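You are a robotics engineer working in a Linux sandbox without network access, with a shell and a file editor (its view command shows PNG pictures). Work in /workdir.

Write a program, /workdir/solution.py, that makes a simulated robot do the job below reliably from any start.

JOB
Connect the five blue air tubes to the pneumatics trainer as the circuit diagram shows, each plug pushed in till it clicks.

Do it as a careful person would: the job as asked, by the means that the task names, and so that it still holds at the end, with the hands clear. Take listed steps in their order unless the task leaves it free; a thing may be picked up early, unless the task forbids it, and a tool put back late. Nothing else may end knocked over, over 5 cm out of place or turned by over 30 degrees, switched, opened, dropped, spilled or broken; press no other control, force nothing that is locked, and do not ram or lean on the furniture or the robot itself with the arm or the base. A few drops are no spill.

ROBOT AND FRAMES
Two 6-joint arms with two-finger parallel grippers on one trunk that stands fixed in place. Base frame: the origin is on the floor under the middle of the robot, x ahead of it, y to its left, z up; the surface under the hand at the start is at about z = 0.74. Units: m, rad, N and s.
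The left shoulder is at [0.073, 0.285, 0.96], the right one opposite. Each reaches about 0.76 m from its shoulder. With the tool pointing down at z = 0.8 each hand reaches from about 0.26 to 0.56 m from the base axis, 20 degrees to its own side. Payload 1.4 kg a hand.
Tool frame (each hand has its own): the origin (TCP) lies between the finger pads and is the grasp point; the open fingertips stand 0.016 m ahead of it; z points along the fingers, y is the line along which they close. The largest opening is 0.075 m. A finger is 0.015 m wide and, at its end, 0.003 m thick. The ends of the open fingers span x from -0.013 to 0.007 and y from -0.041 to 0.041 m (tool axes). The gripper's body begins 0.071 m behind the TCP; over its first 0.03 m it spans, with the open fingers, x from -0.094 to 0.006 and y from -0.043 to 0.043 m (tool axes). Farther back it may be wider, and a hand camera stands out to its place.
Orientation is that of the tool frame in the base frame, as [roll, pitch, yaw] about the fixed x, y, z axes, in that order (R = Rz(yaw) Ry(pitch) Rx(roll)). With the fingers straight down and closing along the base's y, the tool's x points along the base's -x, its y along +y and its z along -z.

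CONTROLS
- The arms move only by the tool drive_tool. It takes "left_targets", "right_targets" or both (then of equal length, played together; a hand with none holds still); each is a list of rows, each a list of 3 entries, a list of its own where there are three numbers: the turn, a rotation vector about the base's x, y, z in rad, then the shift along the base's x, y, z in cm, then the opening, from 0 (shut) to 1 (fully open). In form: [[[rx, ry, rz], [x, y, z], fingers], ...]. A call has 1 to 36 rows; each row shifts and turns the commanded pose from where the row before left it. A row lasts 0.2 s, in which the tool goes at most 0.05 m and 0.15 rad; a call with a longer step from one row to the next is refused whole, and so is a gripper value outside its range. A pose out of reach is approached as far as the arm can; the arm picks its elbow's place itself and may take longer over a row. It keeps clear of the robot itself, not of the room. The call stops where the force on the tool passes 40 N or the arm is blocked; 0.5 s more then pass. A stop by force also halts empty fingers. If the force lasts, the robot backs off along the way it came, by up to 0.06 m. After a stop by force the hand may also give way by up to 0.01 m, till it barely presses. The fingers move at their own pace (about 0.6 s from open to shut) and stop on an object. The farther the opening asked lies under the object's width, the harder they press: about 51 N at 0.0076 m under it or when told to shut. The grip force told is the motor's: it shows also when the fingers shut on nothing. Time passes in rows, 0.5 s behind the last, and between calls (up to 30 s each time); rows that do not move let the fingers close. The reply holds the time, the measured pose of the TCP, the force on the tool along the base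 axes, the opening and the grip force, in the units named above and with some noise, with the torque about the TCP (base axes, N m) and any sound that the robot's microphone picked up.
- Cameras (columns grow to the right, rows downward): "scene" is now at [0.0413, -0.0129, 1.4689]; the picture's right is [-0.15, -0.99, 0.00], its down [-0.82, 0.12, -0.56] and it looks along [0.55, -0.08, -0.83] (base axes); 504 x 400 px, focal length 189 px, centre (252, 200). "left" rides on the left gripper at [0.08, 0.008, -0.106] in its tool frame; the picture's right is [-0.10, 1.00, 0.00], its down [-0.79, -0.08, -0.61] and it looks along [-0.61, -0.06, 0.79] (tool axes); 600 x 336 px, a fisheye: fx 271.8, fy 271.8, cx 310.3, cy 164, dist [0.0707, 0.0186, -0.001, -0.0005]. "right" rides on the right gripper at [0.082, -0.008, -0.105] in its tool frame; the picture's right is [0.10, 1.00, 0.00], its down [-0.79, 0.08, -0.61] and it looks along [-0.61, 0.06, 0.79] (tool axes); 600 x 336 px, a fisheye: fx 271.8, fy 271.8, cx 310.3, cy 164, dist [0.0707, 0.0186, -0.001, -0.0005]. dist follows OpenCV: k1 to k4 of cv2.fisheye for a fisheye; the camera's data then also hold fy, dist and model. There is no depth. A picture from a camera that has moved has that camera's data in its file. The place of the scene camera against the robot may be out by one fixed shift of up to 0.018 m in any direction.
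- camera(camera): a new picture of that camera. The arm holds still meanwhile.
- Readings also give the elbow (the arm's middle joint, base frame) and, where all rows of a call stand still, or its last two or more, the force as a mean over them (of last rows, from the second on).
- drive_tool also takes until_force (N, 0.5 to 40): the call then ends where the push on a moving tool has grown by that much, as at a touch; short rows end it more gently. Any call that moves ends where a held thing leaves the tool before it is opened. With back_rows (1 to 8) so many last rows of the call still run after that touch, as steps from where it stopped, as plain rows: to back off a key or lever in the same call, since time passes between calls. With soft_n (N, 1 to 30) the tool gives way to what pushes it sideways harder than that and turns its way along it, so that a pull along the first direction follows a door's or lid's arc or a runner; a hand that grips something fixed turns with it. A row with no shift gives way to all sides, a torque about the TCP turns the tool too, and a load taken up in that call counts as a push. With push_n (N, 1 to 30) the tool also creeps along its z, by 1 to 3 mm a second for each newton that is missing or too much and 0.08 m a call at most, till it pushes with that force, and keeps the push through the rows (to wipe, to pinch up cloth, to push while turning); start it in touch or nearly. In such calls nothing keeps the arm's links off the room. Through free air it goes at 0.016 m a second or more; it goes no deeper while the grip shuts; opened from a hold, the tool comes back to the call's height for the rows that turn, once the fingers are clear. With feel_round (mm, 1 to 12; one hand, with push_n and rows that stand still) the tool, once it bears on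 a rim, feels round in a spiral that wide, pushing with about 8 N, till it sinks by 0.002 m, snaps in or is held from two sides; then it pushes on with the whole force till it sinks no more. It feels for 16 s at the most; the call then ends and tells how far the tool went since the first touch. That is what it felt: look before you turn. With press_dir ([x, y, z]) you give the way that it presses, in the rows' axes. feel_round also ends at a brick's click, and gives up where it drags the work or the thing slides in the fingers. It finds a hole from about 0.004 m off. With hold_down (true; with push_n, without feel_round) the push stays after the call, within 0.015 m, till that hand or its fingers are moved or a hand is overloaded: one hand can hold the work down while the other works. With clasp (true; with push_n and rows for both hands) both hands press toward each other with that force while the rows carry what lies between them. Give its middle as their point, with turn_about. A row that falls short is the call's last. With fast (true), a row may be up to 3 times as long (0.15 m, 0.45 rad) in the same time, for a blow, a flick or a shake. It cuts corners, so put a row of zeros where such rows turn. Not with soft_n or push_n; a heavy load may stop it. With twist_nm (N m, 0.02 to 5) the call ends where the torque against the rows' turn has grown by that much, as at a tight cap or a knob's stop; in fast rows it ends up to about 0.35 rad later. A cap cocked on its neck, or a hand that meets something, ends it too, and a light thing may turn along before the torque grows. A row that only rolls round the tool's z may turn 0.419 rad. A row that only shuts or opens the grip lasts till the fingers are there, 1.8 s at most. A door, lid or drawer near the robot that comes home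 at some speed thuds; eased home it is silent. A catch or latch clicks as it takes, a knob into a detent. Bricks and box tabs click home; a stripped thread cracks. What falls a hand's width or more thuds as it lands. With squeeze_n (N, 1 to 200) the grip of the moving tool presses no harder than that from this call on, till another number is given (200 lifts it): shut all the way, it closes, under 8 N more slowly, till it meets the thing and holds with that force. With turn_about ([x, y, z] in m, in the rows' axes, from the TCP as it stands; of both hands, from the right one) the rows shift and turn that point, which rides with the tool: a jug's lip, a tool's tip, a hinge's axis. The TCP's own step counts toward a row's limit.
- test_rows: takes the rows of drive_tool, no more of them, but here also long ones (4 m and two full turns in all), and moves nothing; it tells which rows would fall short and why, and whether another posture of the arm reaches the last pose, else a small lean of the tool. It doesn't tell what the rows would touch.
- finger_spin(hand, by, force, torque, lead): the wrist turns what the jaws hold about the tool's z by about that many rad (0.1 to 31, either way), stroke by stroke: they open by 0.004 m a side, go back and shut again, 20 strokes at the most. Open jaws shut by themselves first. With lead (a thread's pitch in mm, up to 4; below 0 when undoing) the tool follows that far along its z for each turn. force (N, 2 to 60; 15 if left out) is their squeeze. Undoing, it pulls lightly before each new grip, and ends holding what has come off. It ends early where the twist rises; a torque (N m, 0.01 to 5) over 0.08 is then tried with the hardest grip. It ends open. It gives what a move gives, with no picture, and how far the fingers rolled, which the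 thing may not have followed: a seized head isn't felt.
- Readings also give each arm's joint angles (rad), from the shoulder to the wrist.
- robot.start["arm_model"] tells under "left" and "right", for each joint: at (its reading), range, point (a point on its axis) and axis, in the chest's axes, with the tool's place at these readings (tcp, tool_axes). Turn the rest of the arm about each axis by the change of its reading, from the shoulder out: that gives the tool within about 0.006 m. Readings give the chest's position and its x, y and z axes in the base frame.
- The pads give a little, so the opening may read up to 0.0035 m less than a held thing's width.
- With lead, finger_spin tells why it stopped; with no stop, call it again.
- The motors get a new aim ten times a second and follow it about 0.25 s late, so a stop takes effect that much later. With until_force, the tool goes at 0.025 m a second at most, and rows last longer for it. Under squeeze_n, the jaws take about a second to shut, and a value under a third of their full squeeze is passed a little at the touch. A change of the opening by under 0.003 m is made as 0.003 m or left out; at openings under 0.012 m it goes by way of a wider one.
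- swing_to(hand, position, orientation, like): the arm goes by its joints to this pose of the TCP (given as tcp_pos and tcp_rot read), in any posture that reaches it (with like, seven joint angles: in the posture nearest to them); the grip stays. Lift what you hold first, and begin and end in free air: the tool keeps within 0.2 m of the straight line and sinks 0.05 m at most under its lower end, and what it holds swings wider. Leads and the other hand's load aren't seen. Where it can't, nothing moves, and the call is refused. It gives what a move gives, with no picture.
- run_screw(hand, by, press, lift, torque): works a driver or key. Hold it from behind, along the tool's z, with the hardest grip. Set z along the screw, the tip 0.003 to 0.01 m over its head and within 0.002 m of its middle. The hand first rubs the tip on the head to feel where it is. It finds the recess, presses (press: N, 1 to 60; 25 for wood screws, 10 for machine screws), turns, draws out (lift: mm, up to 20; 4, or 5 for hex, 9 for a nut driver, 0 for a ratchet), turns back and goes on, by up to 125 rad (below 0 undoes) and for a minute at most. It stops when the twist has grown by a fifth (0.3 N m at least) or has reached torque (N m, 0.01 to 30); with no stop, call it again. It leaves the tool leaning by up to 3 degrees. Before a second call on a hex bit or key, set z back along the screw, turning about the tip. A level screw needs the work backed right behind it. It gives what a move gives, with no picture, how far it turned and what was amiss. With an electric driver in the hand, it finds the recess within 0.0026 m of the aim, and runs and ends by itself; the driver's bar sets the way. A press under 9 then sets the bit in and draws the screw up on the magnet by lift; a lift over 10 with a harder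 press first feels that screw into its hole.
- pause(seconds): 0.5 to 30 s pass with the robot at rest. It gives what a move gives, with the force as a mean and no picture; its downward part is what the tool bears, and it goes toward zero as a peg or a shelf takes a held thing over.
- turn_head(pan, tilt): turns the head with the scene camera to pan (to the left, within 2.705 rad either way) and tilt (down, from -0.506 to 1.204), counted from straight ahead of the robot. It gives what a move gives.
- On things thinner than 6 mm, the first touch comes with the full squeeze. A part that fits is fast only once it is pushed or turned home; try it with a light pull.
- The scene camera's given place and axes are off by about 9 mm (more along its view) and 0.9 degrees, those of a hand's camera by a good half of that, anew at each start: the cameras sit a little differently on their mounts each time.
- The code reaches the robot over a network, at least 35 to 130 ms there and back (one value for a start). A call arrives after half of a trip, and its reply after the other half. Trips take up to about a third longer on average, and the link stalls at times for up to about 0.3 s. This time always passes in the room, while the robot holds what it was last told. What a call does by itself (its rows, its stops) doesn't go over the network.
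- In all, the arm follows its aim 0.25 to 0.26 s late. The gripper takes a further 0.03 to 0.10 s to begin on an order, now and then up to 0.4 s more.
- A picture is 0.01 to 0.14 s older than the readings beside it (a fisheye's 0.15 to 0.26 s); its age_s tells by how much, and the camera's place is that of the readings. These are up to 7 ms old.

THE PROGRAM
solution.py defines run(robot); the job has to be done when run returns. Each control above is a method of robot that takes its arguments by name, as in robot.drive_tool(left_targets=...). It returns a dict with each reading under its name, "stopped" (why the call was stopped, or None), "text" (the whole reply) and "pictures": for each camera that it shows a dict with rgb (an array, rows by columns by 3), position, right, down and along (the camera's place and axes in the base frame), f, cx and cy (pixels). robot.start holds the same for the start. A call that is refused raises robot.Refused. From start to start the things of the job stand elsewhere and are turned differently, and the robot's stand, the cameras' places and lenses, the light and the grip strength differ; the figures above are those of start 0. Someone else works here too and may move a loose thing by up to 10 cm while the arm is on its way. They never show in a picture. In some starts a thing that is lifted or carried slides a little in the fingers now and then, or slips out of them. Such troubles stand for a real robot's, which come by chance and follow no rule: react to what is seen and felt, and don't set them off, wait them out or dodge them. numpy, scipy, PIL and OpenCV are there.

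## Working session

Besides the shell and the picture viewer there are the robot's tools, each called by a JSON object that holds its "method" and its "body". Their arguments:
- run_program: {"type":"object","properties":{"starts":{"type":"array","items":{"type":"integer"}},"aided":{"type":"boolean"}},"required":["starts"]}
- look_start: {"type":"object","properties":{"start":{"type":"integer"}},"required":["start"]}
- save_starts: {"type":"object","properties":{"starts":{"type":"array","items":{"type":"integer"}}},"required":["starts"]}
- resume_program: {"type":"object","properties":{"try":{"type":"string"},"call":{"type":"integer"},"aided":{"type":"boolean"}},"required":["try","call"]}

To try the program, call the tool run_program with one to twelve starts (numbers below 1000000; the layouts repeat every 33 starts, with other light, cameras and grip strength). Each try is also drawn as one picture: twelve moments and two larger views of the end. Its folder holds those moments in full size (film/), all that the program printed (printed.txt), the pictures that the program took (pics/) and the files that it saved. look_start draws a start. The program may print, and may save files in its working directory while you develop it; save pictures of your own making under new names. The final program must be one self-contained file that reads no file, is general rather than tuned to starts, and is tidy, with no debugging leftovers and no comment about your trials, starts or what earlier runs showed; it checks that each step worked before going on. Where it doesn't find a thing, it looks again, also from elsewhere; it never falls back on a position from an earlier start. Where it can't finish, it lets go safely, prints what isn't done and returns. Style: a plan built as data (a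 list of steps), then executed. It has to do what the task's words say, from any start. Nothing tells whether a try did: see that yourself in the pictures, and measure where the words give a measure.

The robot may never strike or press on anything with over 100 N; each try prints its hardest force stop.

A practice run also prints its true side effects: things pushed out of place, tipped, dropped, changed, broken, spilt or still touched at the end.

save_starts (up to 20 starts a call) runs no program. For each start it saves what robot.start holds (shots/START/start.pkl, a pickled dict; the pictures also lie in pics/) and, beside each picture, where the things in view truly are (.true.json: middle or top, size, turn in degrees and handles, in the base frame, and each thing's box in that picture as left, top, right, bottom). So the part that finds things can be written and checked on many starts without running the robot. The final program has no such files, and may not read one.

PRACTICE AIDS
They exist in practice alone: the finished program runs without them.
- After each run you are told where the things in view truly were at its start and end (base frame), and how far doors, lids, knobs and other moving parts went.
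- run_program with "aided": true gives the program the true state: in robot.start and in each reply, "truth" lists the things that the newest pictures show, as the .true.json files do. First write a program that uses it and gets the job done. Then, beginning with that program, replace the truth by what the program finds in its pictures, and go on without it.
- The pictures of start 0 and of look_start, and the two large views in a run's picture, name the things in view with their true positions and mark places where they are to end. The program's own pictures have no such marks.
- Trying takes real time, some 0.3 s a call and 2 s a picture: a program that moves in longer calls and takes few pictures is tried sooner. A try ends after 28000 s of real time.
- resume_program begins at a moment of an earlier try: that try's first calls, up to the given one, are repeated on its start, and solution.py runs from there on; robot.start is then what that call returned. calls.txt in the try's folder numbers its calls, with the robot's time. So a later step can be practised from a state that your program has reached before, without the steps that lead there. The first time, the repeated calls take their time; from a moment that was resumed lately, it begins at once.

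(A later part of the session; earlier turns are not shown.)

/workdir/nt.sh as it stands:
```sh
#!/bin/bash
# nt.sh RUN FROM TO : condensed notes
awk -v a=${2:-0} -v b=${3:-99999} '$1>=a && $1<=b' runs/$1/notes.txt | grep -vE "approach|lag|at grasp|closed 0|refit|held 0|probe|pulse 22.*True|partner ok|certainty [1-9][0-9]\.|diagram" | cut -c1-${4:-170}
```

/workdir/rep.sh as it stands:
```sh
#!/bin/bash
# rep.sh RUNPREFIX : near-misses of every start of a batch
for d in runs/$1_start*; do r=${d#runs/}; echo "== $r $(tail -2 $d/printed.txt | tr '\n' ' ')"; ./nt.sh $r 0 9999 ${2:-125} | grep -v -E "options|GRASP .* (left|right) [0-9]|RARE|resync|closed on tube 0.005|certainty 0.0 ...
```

{"method": "run_program", "body": {"starts": [52,57,58,63,51,34,59,62,55], "aided": true}}

```text
start 52: the program ran to its end; ended at 675 s after 518 calls; force stops 1, the hardest at 40 N; side effects: none; picture: runs/030_start52/film.png
truly, at the start (base frame, m): blue air tube middle [0.266, 0.042, 0.747]; tube plug middle [0.338, 0.129, 0.746], turned -59.0 degrees; tube plug middle [0.366, 0.077, 0.747], turned -47.0 degrees; blue air tube middle [0.286, -0.011, 0.745]; tube plug middle [0.413, -0.014, 0.746], turned -112.0 degrees; tube plug middle [0.33, -0.127, 0.747], turned -136.0 degrees; blue air tube middle [0.349, -0.113, 0.744]; tube plug middle [0.445, -0.048, 0.746], turned -77.0 degrees; tube plug middle [0.463, -0.142, 0.746], turned -83.0 degrees; blue air tube middle [0.264, -0.245, 0.748]; tube plug middle [0.307, -0.148, 0.751], turned -46.0 degrees; tube plug middle [0.354, -0.178, 0.746], turned -34.0 degrees; blue air tube middle [0.252, -0.231, 0.745]; tube plug middle [0.351, -0.286, 0.747], turned -141.0 degrees; tube plug middle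 [0.285, -0.341, 0.746], turned -142.0 degrees; circuit diagram middle [0.652, -0.113, 0.873], turned -92.0 degrees
truly, at the end (base frame, m): blue air tube middle [0.374, 0.164, 0.766]; tube plug middle [0.479, 0.205, 0.785], turned -90.0 degrees; tube plug middle [0.479, 0.125, 0.784], turned -90.0 degrees; blue air tube middle [0.375, 0.001, 0.765]; tube plug middle [0.479, 0.035, 0.785], turned -91.0 degrees; tube plug middle [0.479, -0.038, 0.785], turned -90.0 degrees; blue air tube middle [0.388, -0.037, 0.769]; tube plug middle [0.479, 0.08, 0.785], turned -89.0 degrees; tube plug middle [0.479, -0.152, 0.785], turned -92.0 degrees; blue air tube middle [0.381, -0.296, 0.775]; tube plug middle [0.479, -0.392, 0.785], turned 89.0 degrees; tube plug middle [0.478, -0.198, 0.785], turned 92.0 degrees; blue air tube middle [0.381, -0.174, 0.767]; tube plug middle [0.479, -0.083, 0.785], turned -89.0 degrees; tube plug middle [0.479, -0.268, 0.785], turned -91.0 degrees
All five tubes are connected.
calls 519

start 57: the program ran to its end; ended at 668 s after 541 calls; force stops 0; side effects: none; picture: runs/030_start57/film.png
truly, at the start (base frame, m): blue air tube middle [0.295, 0.232, 0.744]; tube plug middle [0.364, 0.323, 0.746], turned -59.0 degrees; tube plug middle [0.408, 0.251, 0.746], turned -59.0 degrees; blue air tube middle [0.393, 0.006, 0.745]; tube plug middle [0.473, 0.079, 0.746], turned -63.0 degrees; tube plug middle [0.511, 0.005, 0.746], turned -63.0 degrees; blue air tube middle [0.329, -0.019, 0.752]; tube plug middle [0.427, 0.041, 0.746], turned -82.0 degrees; tube plug middle [0.439, -0.042, 0.746], turned -82.0 degrees; blue air tube middle [0.282, 0.021, 0.743]; tube plug middle [0.394, -0.001, 0.746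], turned -123.0 degrees; tube plug middle [0.349, -0.071, 0.746], turned -123.0 degrees; blue air tube middle [0.325, -0.151, 0.744]; tube plug middle [0.439, -0.15, 0.746], turned -111.0 degrees; tube plug middle [0.409, -0.229, 0.746], turned -111.0 degrees
truly, at the end (base frame, m): blue air tube middle [0.424, 0.266, 0.766]; tube plug middle [0.529, 0.305, 0.785], turned -91.0 degrees; tube plug middle [0.529, 0.225, 0.784], turned -90.0 degrees; blue air tube middle [0.426, 0.112, 0.768]; tube plug middle [0.529, 0.135, 0.784], turned -90.0 degrees; tube plug middle [0.529, 0.062, 0.785], turned -90.0 degrees; blue air tube middle [0.451, 0.068, 0.794]; tube plug middle [0.529, 0.179, 0.785], turned -88.0 degrees; tube plug middle [0.528, -0.052, 0.785], turned -91.0 degrees; blue air tube middle [0.431, -0.075, 0.765]; tube plug middle [0.529, 0.017, 0.785], turned -89.0 degrees; tube plug middle [0.528, -0.168, 0.784], turned -92.0 degrees; blue air tube middle [0.431, -0.195, 0.77]; tube plug middle [0.529, -0.098, 0.785], turned -89.0 degrees; tube plug middle [0.528, -0.292, 0.785], turned -91.0 degrees
All five tubes are connected.
calls 542

start 58: the program ran to its end; ended at 935 s after 684 calls; force stops 0; side effects: none; picture: runs/030_start58/film.png
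truly, at the start (base frame, m): blue air tube middle [0.325, 0.291, 0.744]; tube plug middle [0.389, 0.388, 0.746], turned -54.0 degrees; tube plug middle [0.433, 0.318, 0.746], turned -54.0 degrees; blue air tube middle [0.276, 0.172, 0.743]; tube plug middle [0.38, 0.157, 0.746], turned -117.0 degrees; tube plug middle [0.374, 0.137, 0.746], turned -91.0 degrees; blue air tube middle [0.368, 0.122, 0.744]; tube plug middle [0.486, 0.151, 0.746], turned -129.0 degrees; tube plug middle [0.432, 0.086, 0.746], turned -130.0 degrees; blue air tube middle [0.368, -0.119, 0.744]; tube plug middle [0.458, -0.055, 0.746], turned -73.0 degrees; tube plug middle [0.474, -0.105, 0.746], turned -61.0 degrees; blue air tube middle [0.366, -0.219, 0.746]; tube plug middle [0.459, -0.261, 0.746], turned -136.0 degrees; tube plug middle [0.449, -0.288, 0.746], turned -110.0 degrees; teal t-shirt middle [0.448, -0.74, 0.77], its own corners (two of the hem, then the upper outer ends) [[0.371, -0.719, 0.742], [0.437, -0.769, 0.744], [0.436, -0.826, 0.741], [0.393, -0.651, 0.741]], the middle of its top edge [0.547, -0.765, 0.749], 17% lying open
truly, at the end (base frame, m): blue air tube middle [0.424, 0.316, 0.765]; tube plug middle [0.529, 0.355, 0.785], turned -90.0 degrees; tube plug middle [0.528, 0.275, 0.784], turned -90.0 degrees; blue air tube middle [0.424, 0.15, 0.765]; tube plug middle [0.528, 0.185, 0.784], turned -91.0 degrees; tube plug middle [0.529, 0.112, 0.784], turned -89.0 degrees; blue air tube middle [0.454, 0.12, 0.793]; tube plug middle [0.529, -0.002, 0.784], turned 90.0 degrees; tube plug middle [0.528, 0.23, 0.785], turned -90.0 degrees; blue air tube middle [0.43, -0.025, 0.769]; tube plug middle [0.528, 0.067, 0.785], turned -87.0 degrees; tube plug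 middle [0.528, -0.118, 0.784], turned -91.0 degrees; blue air tube middle [0.431, -0.145, 0.769]; tube plug middle [0.528, -0.048, 0.784], turned -88.0 degrees; tube plug middle [0.529, -0.242, 0.784], turned -91.0 degrees; teal t-shirt middle [0.448, -0.74, 0.77], its own corners (two of the hem, then the upper outer ends) [[0.371, -0.719, 0.742], [0.437, -0.769, 0.744], [0.436, -0.826, 0.741], [0.393, -0.651, 0.741]], the middle of its top edge [0.547, -0.765, 0.749], 17% lying open
Could not connect valve 2 to green IN: no plug could be brought in
All five tubes are connected.
calls 685

start 63: the program ran to its end; ended at 565 s after 437 calls; force stops 0; side effects: none; picture: runs/030_start63/film.png
truly, at the start (base frame, m): blue air tube middle [0.404, 0.299, 0.744]; tube plug middle [0.513, 0.333, 0.746], turned -94.0 degrees; tube plug middle [0.507, 0.25, 0.746], turned -94.0 degrees; blue air tube middle [0.361, 0.112, 0.748]; tube plug middle [0.446, 0.182, 0.747], turned -70.0 degrees; tube plug middle [0.467, 0.134, 0.747], turned -58.0 degrees; blue air tube middle [0.416, 0.123, 0.744]; tube plug middle [0.525, 0.155, 0.746], turned -97.0 degrees; tube plug middle [0.519, 0.07, 0.746], turned -96.0 degrees; blue air tube middle [0.344, -0.124, 0.744]; tube plug middle [0.458, -0.12, 0.746], turned -109.0 degrees; tube plug middle [0.43, -0.199, 0.746], turned -109.0 degrees; blue air tube middle [0.295, -0.311, 0.744]; tube plug middle [0.369, -0.224, 0.746], turned -62.0 degrees; tube plug middle [0.409, -0.298, 0.746], turned -62.0 degrees; teal t-shirt middle [0.448, -0.79, 0.77], its own corners (two of the hem, then the upper outer ends) [[0.371, -0.769, 0.742], [0.437, -0.819, 0.744], [0.436, -0.876, 0.741], [0.393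, -0.701, 0.741]], the middle of its top edge [0.547, -0.815, 0.749], 17% lying open
truly, at the end (base frame, m): blue air tube middle [0.424, 0.265, 0.766]; tube plug middle [0.529, 0.305, 0.785], turned -90.0 degrees; tube plug middle [0.529, 0.225, 0.784], turned -90.0 degrees; blue air tube middle [0.437, 0.064, 0.771]; tube plug middle [0.529, 0.179, 0.785], turned -88.0 degrees; tube plug middle [0.528, -0.052, 0.785], turned -93.0 degrees; blue air tube middle [0.424, 0.103, 0.768]; tube plug middle [0.529, 0.136, 0.785], turned -92.0 degrees; tube plug middle [0.529, 0.063, 0.785], turned -92.0 degrees; blue air tube middle [0.43, -0.074, 0.769]; tube plug middle [0.529, 0.017, 0.785], turned -89.0 degrees; tube plug middle [0.529, -0.168, 0.784], turned -91.0 degrees; blue air tube middle [0.431, -0.194, 0.769]; tube plug middle [0.529, -0.098, 0.784], turned -88.0 degrees; tube plug middle [0.529, -0.292, 0.784], turned -91.0 degrees
All five tubes are connected.
calls 438

start 51: the program ran to its end; ended at 640 s after 491 calls; force stops 0; side effects: none; picture: runs/030_start51/film.png
truly, at the start (base frame, m): blue air tube middle [0.258, 0.247, 0.743]; tube plug middle [0.36, 0.299, 0.746], turned -84.0 degrees; tube plug middle [0.368, 0.216, 0.746], turned -84.0 degrees; blue air tube middle [0.332, 0.042, 0.744]; tube plug middle [0.434, 0.088, 0.746], turned -88.0 degrees; tube plug middle [0.442, 0.008, 0.746], turned -87.0 degrees; blue air tube middle [0.381, -0.06, 0.744]; tube plug middle [0.497, -0.071, 0.746], turned -119.0 degrees; tube plug middle [0.448, -0.158, 0.746], turned -124.0 degrees; blue air tube middle [0.379, -0.167, 0.746]; tube plug middle [0.466, -0.084, 0.747], turned -68.0 degrees; tube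 plug middle [0.496, -0.198, 0.746], turned -83.0 degrees; blue air tube middle [0.313, -0.316, 0.744]; tube plug middle [0.421, -0.28, 0.746], turned -93.0 degrees; tube plug middle [0.417, -0.364, 0.746], turned -93.0 degrees
truly, at the end (base frame, m): blue air tube middle [0.424, 0.266, 0.767]; tube plug middle [0.529, 0.305, 0.785], turned -90.0 degrees; tube plug middle [0.529, 0.225, 0.785], turned -90.0 degrees; blue air tube middle [0.425, 0.101, 0.764]; tube plug middle [0.529, 0.135, 0.785], turned -91.0 degrees; tube plug middle [0.529, 0.063, 0.785], turned -92.0 degrees; blue air tube middle [0.439, 0.062, 0.767]; tube plug middle [0.529, 0.179, 0.785], turned -89.0 degrees; tube plug middle [0.529, -0.052, 0.785], turned -92.0 degrees; blue air tube middle [0.431, -0.075, 0.769]; tube plug middle [0.529, 0.017, 0.785], turned -89.0 degrees; tube plug middle [0.529, -0.168, 0.785], turned -91.0 degrees; blue air tube middle [0.431, -0.195, 0.77]; tube plug middle [0.529, -0.098, 0.785], turned -88.0 degrees; tube plug middle [0.529, -0.292, 0.785], turned -90.0 degrees
All five tubes are connected.
calls 492

start 34: the program ran to its end; ended at 567 s after 437 calls; force stops 0; side effects: none; picture: runs/030_start34/film.png
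truly, at the start (base frame, m): blue air tube middle [0.287, 0.289, 0.744]; tube plug middle [0.39, 0.338, 0.746], turned -87.0 degrees; tube plug middle [0.395, 0.254, 0.746], turned -87.0 degrees; blue air tube middle [0.278, 0.154, 0.744]; tube plug middle [0.377, 0.211, 0.746], turned -82.0 degrees; tube plug middle [0.389, 0.128, 0.746], turned -82.0 degrees; blue air tube middle [0.293, -0.016, 0.744]; tube plug middle [0.401, 0.023, 0.746], turned -92.0 degrees; tube plug middle [0.398, -0.061, 0.746], turned -92.0 degrees; blue air tube middle [0.245, -0.122, 0.743]; tube plug middle [0.358, -0.101, 0.746], turned -101.0 degrees; tube plug middle [0.342, -0.184, 0.746], turned -101.0 degrees; blue air tube middle [0.337, -0.275, 0.744]; tube plug middle [0.447, -0.244, 0.746], turned -96.0 degrees; tube plug middle [0.439, -0.327, 0.746], turned -96.0 degrees; circuit diagram middle [0.653, 0.039, 0.873], turned -88.0 degrees
truly, at the end (base frame, m): blue air tube middle [0.374, 0.265, 0.768]; tube plug middle [0.479, 0.305, 0.785], turned -91.0 degrees; tube plug middle [0.479, 0.225, 0.785], turned -91.0 degrees; blue air tube middle [0.375, 0.098, 0.764]; tube plug middle [0.479, 0.135, 0.785], turned -91.0 degrees; tube plug middle [0.479, 0.062, 0.785], turned -90.0 degrees; blue air tube middle [0.387, 0.064, 0.771]; tube plug middle [0.479, 0.179, 0.784], turned -87.0 degrees; tube plug middle [0.478, -0.052, 0.784], turned -92.0 degrees; blue air tube middle [0.38, -0.074, 0.769]; tube plug middle [0.479, 0.017, 0.785], turned -88.0 degrees; tube plug middle [0.478, -0.168, 0.784], turned -91.0 degrees; blue air tube middle [0.381, -0.194, 0.769]; tube plug middle [0.478, -0.098, 0.784], turned -88.0 degrees; tube plug middle [0.478, -0.292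, 0.784], turned -92.0 degrees
All five tubes are connected.
calls 438

start 59: the program ran to its end; ended at 640 s after 500 calls; force stops 0; side effects: none; picture: runs/030_start59/film.png
truly, at the start (base frame, m): blue air tube middle [0.29, 0.173, 0.744]; tube plug middle [0.398, 0.211, 0.746], turned -92.0 degrees; tube plug middle [0.395, 0.127, 0.746], turned -92.0 degrees; blue air tube middle [0.241, -0.032, 0.743]; tube plug middle [0.316, 0.054, 0.746], turned -63.0 degrees; tube plug middle [0.354, -0.021, 0.746], turned -63.0 degrees; blue air tube middle [0.334, -0.169, 0.747]; tube plug middle [0.412, -0.086, 0.746], turned -68.0 degrees; tube plug middle [0.444, -0.164, 0.746], turned -67.0 degrees; blue air tube middle [0.252, -0.173, 0.745]; tube plug middle [0.369, -0.184, 0.746], turned -116.0 degrees; tube plug middle [0.324, -0.261, 0.747], turned -118.0 degrees; blue air tube middle [0.324, -0.278, 0.744]; tube plug middle [0.437, -0.261, 0.746], turned -103.0 degrees; tube plug middle [0.418, -0.343, 0.746], turned -103.0 degrees; circuit diagram middle [0.661, -0.077, 0.873], turned -94.0 degrees
truly, at the end (base frame, m): blue air tube middle [0.374, 0.164, 0.766]; tube plug middle [0.479, 0.205, 0.785], turned -90.0 degrees; tube plug middle [0.479, 0.125, 0.784], turned -90.0 degrees; blue air tube middle [0.375, -0.003, 0.763]; tube plug middle [0.479, 0.035, 0.784], turned -90.0 degrees; tube plug middle [0.478, -0.038, 0.784], turned -89.0 degrees; blue air tube middle [0.387, -0.038, 0.771]; tube plug middle [0.478, 0.079, 0.784], turned -87.0 degrees; tube plug middle [0.478, -0.152, 0.785], turned -93.0 degrees; blue air tube middle [0.38, -0.175, 0.769]; tube plug middle [0.479, -0.083, 0.785], turned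 -89.0 degrees; tube plug middle [0.478, -0.268, 0.784], turned -92.0 degrees; blue air tube middle [0.381, -0.296, 0.774]; tube plug middle [0.479, -0.198, 0.785], turned -89.0 degrees; tube plug middle [0.479, -0.392, 0.785], turned -91.0 degrees
All five tubes are connected.
calls 501

start 62: the program ran to its end; ended at 616 s after 497 calls; force stops 0; side effects: none; picture: runs/030_start62/film.png
truly, at the start (base frame, m): blue air tube middle [0.282, 0.403, 0.746]; tube plug middle [0.389, 0.438, 0.746], turned -92.0 degrees; tube plug middle [0.385, 0.386, 0.746], turned -77.0 degrees; blue air tube middle [0.284, 0.315, 0.746]; tube plug middle [0.393, 0.32, 0.747], turned -112.0 degrees; tube plug middle [0.374, 0.24, 0.746], turned -110.0 degrees; blue air tube middle [0.324, 0.177, 0.744]; tube plug middle [0.434, 0.146, 0.746], turned -127.0 degrees; tube plug middle [0.383, 0.079, 0.746], turned -127.0 degrees; blue air tube middle [0.24, -0.012, 0.743]; tube plug middle [0.294, 0.088, 0.746], turned -50.0 degrees; tube plug middle [0.348, 0.024, 0.746], turned -50.0 degrees; blue air tube middle [0.283, -0.189, 0.744]; tube plug middle [0.373, -0.119, 0.746], turned -74.0 degrees; tube plug middle [0.397, -0.2, 0.746], turned -74.0 degrees; circuit diagram middle [0.67, 0.152, 0.873], turned -92.0 degrees
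truly, at the end (base frame, m): blue air tube middle [0.378, 0.342, 0.771]; tube plug middle [0.479, 0.404, 0.785], turned -89.0 degrees; tube plug middle [0.479, 0.324, 0.785], turned -87.0 degrees; blue air tube middle [0.383, 0.231, 0.767]; tube plug middle [0.479, 0.235, 0.785], turned -91.0 degrees; tube plug middle [0.479, 0.163, 0.784], turned -92.0 degrees; blue air tube middle [0.387, 0.165, 0.775]; tube plug middle [0.479, 0.279, 0.785], turned -88.0 degrees; tube plug middle [0.479, 0.048, 0.785], turned -91.0 degrees; blue air tube middle [0.38, 0.025, 0.771]; tube plug middle [0.479, 0.117, 0.785], turned -89.0 degrees; tube plug middle [0.479, -0.068, 0.785], turned -92.0 degrees; blue air tube middle [0.381, -0.094, 0.771]; tube plug middle [0.479, 0.002, 0.785], turned -88.0 degrees; tube plug middle [0.478, -0.192, 0.784], turned -91.0 degrees; teal t-shirt middle [0.398, -0.691, 0.77], its own corners (two of the hem, then the upper outer ends) [[0.32, -0.67, 0.742], [0.387, -0.719, 0.744], [0.386, -0.776, 0.741], [0.343, -0.601, 0.741]], the middle of its top edge [0.496, -0.715, 0.749], 17% lying open
All five tubes are connected.
calls 498

start 55: the program ran to its end; ended at 620 s after 481 calls; force stops 0; side effects: none; picture: runs/030_start55/film.png
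truly, at the start (base frame, m): blue air tube middle [0.31, 0.282, 0.744]; tube plug middle [0.418, 0.317, 0.746], turned -94.0 degrees; tube plug middle [0.413, 0.233, 0.746], turned -94.0 degrees; blue air tube middle [0.275, 0.104, 0.746]; tube plug middle [0.389, 0.11, 0.746], turned -108.0 degrees; tube plug middle [0.362, 0.032, 0.747], turned -108.0 degrees; blue air tube middle [0.333, 0.048, 0.744]; tube plug middle [0.447, 0.065, 0.746], turned -103.0 degrees; tube plug middle [0.427, -0.016, 0.746], turned -102.0 degrees; blue air tube middle [0.319, -0.163, 0.744]; tube plug middle [0.433, -0.171, 0.746], turned -115.0 degrees; tube plug middle [0.397, -0.247, 0.746], turned -115.0 degrees; blue air tube middle [0.253, -0.302, 0.744]; tube plug middle [0.367, -0.293, 0.746], turned -107.0 degrees; tube plug middle [0.342, -0.373, 0.746], turned -107.0 degrees; circuit diagram middle [0.653, -0.087, 0.873], turned -92.0 degrees
truly, at the end (base frame, m): blue air tube middle [0.374, 0.214, 0.766]; tube plug middle [0.479, 0.255, 0.784], turned -91.0 degrees; tube plug middle [0.479, 0.175, 0.784], turned -90.0 degrees; blue air tube middle [0.375, 0.048, 0.764]; tube plug middle [0.479, 0.085, 0.784], turned -91.0 degrees; tube plug middle [0.479, 0.012, 0.785], turned -91.0 degrees; blue air tube middle [0.388, 0.012, 0.768]; tube plug middle [0.479, 0.129, 0.784], turned -88.0 degrees; tube plug middle [0.479, -0.102, 0.785], turned -92.0 degrees; blue air tube middle [0.38, -0.124, 0.768]; tube plug middle [0.478, -0.033, 0.784], turned -89.0 degrees; tube plug middle [0.478, -0.218, 0.784], turned -91.0 degrees; blue air tube middle [0.381, -0.244, 0.769]; tube plug middle [0.478, -0.148, 0.785], turned -88.0 degrees; tube plug middle [0.478,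 -0.342, 0.785], turned -91.0 degrees
All five tubes are connected.
calls 482
```

```bash
cd /workdir; sort -k2 -n /tmp/mem.log | tail -1; cp -r src src_030; ./rep.sh 030
```

```text
18:29 2487 3.37
== 030_start34 All five tubes are connected. calls 438 
== 030_start51 All five tubes are connected. calls 492 
246 GRASP [6, 2] left None [-0.125 -0.27 0.005] 0.3249 0.35 -0.0 0.019 1.7662 (2, ([-0.06, 0. , 0. , -0. , 0. ,
461 pulse 22 [ 0.3 -0.3 0.1] False
== 030_start52 All five tubes are connected. calls 519 
229 GRASP [6, 2] left None [-0.147 -0.277 0.005] -2.7138 0.0 -0.0 0.03 1.6558 (2, ([-0.04, -0.01, 0. , 0. , -0. , 
365 pulse 22 [0.1 1.1 0.5] False
383 GRASP [7, 9] right None [-0.124 -0.388 0.007] 0.1553 0.0 -0.01 0.03 3.0667 (3, ([ 0.07, -0.03, 0. , 0. , 0. ,
389 closed on tube 0.0107
416 stopped right stopped in row 2 (right hand): the force on the tool passed its limit at 40 N (the readings are from after 
416 TROUBLE the fingers have lost their hold
488 pulse 22 [0.2 0.2 0.9] False
== 030_start55 All five tubes are connected. calls 482 
161 GRASP [4, 3] left None [-0.152 -0.117 0.005] 0.7638 0.35 -0.0 0.03 0.9886 (2, ([ 0.05, -0.03, 0. , 0. , 0. , 
== 030_start57 All five tubes are connected. calls 542 
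69 pulse 22 [ 0.4 0. -0.5] False
79 pulse 22 [0.1 1. 0.3] False
219 pulse 22 [ 0.2 -0.1 0.8] False
466 GRASP [9, 7] right None [-0.119 -0.483 0.007] 0.6698 0.35 -0.0 0.03 2.3948 (2, ([ 0.07, -0.03, 0. , 0. , 0. ,
== 030_start58 All five tubes are connected. calls 685 
161 GRASP [3, 4] left None [-0.108 -0.235 0.005] -0.2046 0.0 -0.0 0.024 1.0988 (2, ([-0.04, -0.05, 0. , 0. , 0. ,
253 pulse 22 [ 0.2 -0.2 -0.1] False
271 GRASP [2, 6] left None [-0.148 -0.307 0.008] -2.687 0.0 -0.01 0.03 0.2849 (2, ([-0.01, 0.03, 0. , 0. , 0. , 
277 closed on tube 0.0108
296 partner WRONG [-125.3 -168.5 -36.4] -57.1305
304 partner WRONG [-125.3 -168.5 -36.4] -56.8791
312 partner WRONG [-125.3 -168.5 -36.4] -57.371
320 partner WRONG [-125.3 -168.5 -36.4] -57.1124
328 partner WRONG [-125.3 -168.5 -36.4] -57.5358
336 partner WRONG [-125.3 -168.5 -36.4] -57.4395
344 partner WRONG [-125.3 -168.5 -36.4] -57.3238
352 partner WRONG [-125.3 -168.5 -36.4] -57.4338
360 partner WRONG [-125.3 -168.6 -36.4] -57.5104
368 partner WRONG [-125.3 -168.6 -36.4] -57.5012
376 partner WRONG [-125.3 -168.6 -36.4] -57.4691
384 GRASP [5, 8] left None [-0.138 -0.295 0.009] -1.0511 0.0 -0.01 0.03 2.9487 (2, ([ 0. , -0.04, 0. , -0. , -0. ,
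390 closed on tube 0.0104
428 TROUBLE the tube is caught
612 PARTNER NOT FOUND [0.426 0.015 0.747]
== 030_start59 All five tubes are connected. calls 501 
152 GRASP [4, 3] left None [-0.134 -0.126 0.005] -2.3009 0.0 -0.0 0.03 0.8254 (2, ([ 0.03, -0.02, 0. , -0. , 0. , 
331 GRASP [8, 5] right None [-0.139 -0.349 0.005] 0.8951 0.0 -0.0 0.03 0.7711 (2, ([-0.04, 0.01, 0. , 0. , 0. , 
428 GRASP [9, 7] right None [-0.115 -0.487 0.006] 0.6335 0.35 -0.0 0.03 2.378 (2, ([ 0.07, -0.02, 0. , 0. , -0. , 
== 030_start62 All five tubes are connected. calls 498 
146 pulse 22 [0.6 0.7 0.3] False
164 GRASP [3, 4] left None [-0.16 -0.157 0.005] -0.9184 0.0 -0.0 0.019 1.9627 (2, ([ 0.04, -0.09, 0. , -0. , 0. ,
310 TROUBLE the fingers did not close on the plug
== 030_start63 All five tubes are connected. calls 438 
```

```bash
cd /workdir && ls && wc -l src/*.py && cat build.sh && cat rep.sh && cat nt.sh
```

```text
am1.py
ba.py
ba2.py
ba3.py
body.py
body_push.py
build.sh
core.py
dev_cal.py
dev_log.py
dev_resume.py
dev_run.py
dev_x1.py
ed.py
head.py
held.py
lib.py
mkstate.py
nt.sh
pics
rep.sh
replay.py
runs
shots
showpics.py
solution.py
src
src_022
src_023
src_030
start0
state.pkl
stats.py
t1.py
t10.py
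t11.py
t12.py
t13.py
t14.py
t15.py
t16.py
t17.py
t18.py
t19.py
t2.py
t20.py
t21.py
t22.py
t23.py
t24.py
t25.py
t26.py
t27.py
t28.py
t29.py
t3.py
t30.py
t31.py
t32.py
t33.py
t34.py
t35.py
t36.py
t37.py
t38.py
t39.py
t4.py
t5.py
t6.py
t7.py
t8.py
t9.py
tv.py
v
viz.py
  281 src/0_base.py
  329 src/1_calib.py
  348 src/2_plugs.py
  173 src/3_arm.py
  118 src/4_grasp.py
  477 src/5_job.py
   60 src/6_plan.py
   29 src/9_debug.py
 1815 total
#!/bin/bash
# ./build.sh [dev files...] : core.py = src/*.py ; solution.py = core + dev files
cd /workdir; cat src/[0-9]_*.py > core.py; cat core.py "$@" > solution.py
#!/bin/bash
# rep.sh RUNPREFIX : near-misses of every start of a batch
for d in runs/$1_start*; do r=${d#runs/}; echo "== $r $(tail -2 $d/printed.txt | tr '\n' ' ')"; ./nt.sh $r 0 9999 ${2:-125} | grep -v -E "options|GRASP .* (left|right) [0-9]|RARE|resync|closed on tube 0.005|certainty 0.0|no grasp|pulse 26.*True|pulse 22 \[ ?[3-6]\.|stopped .* in row (8|9|10) .*blocked" | sed -E 's/ +/ /g; s/array//'; done
#!/bin/bash
# nt.sh RUN FROM TO : condensed notes
awk -v a=${2:-0} -v b=${3:-99999} '$1>=a && $1<=b' runs/$1/notes.txt | grep -vE "approach|lag|at grasp|closed 0|refit|held 0|probe|pulse 22.*True|partner ok|certainty [1-9][0-9]\.|diagram" | cut -c1-${4:-170}
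```

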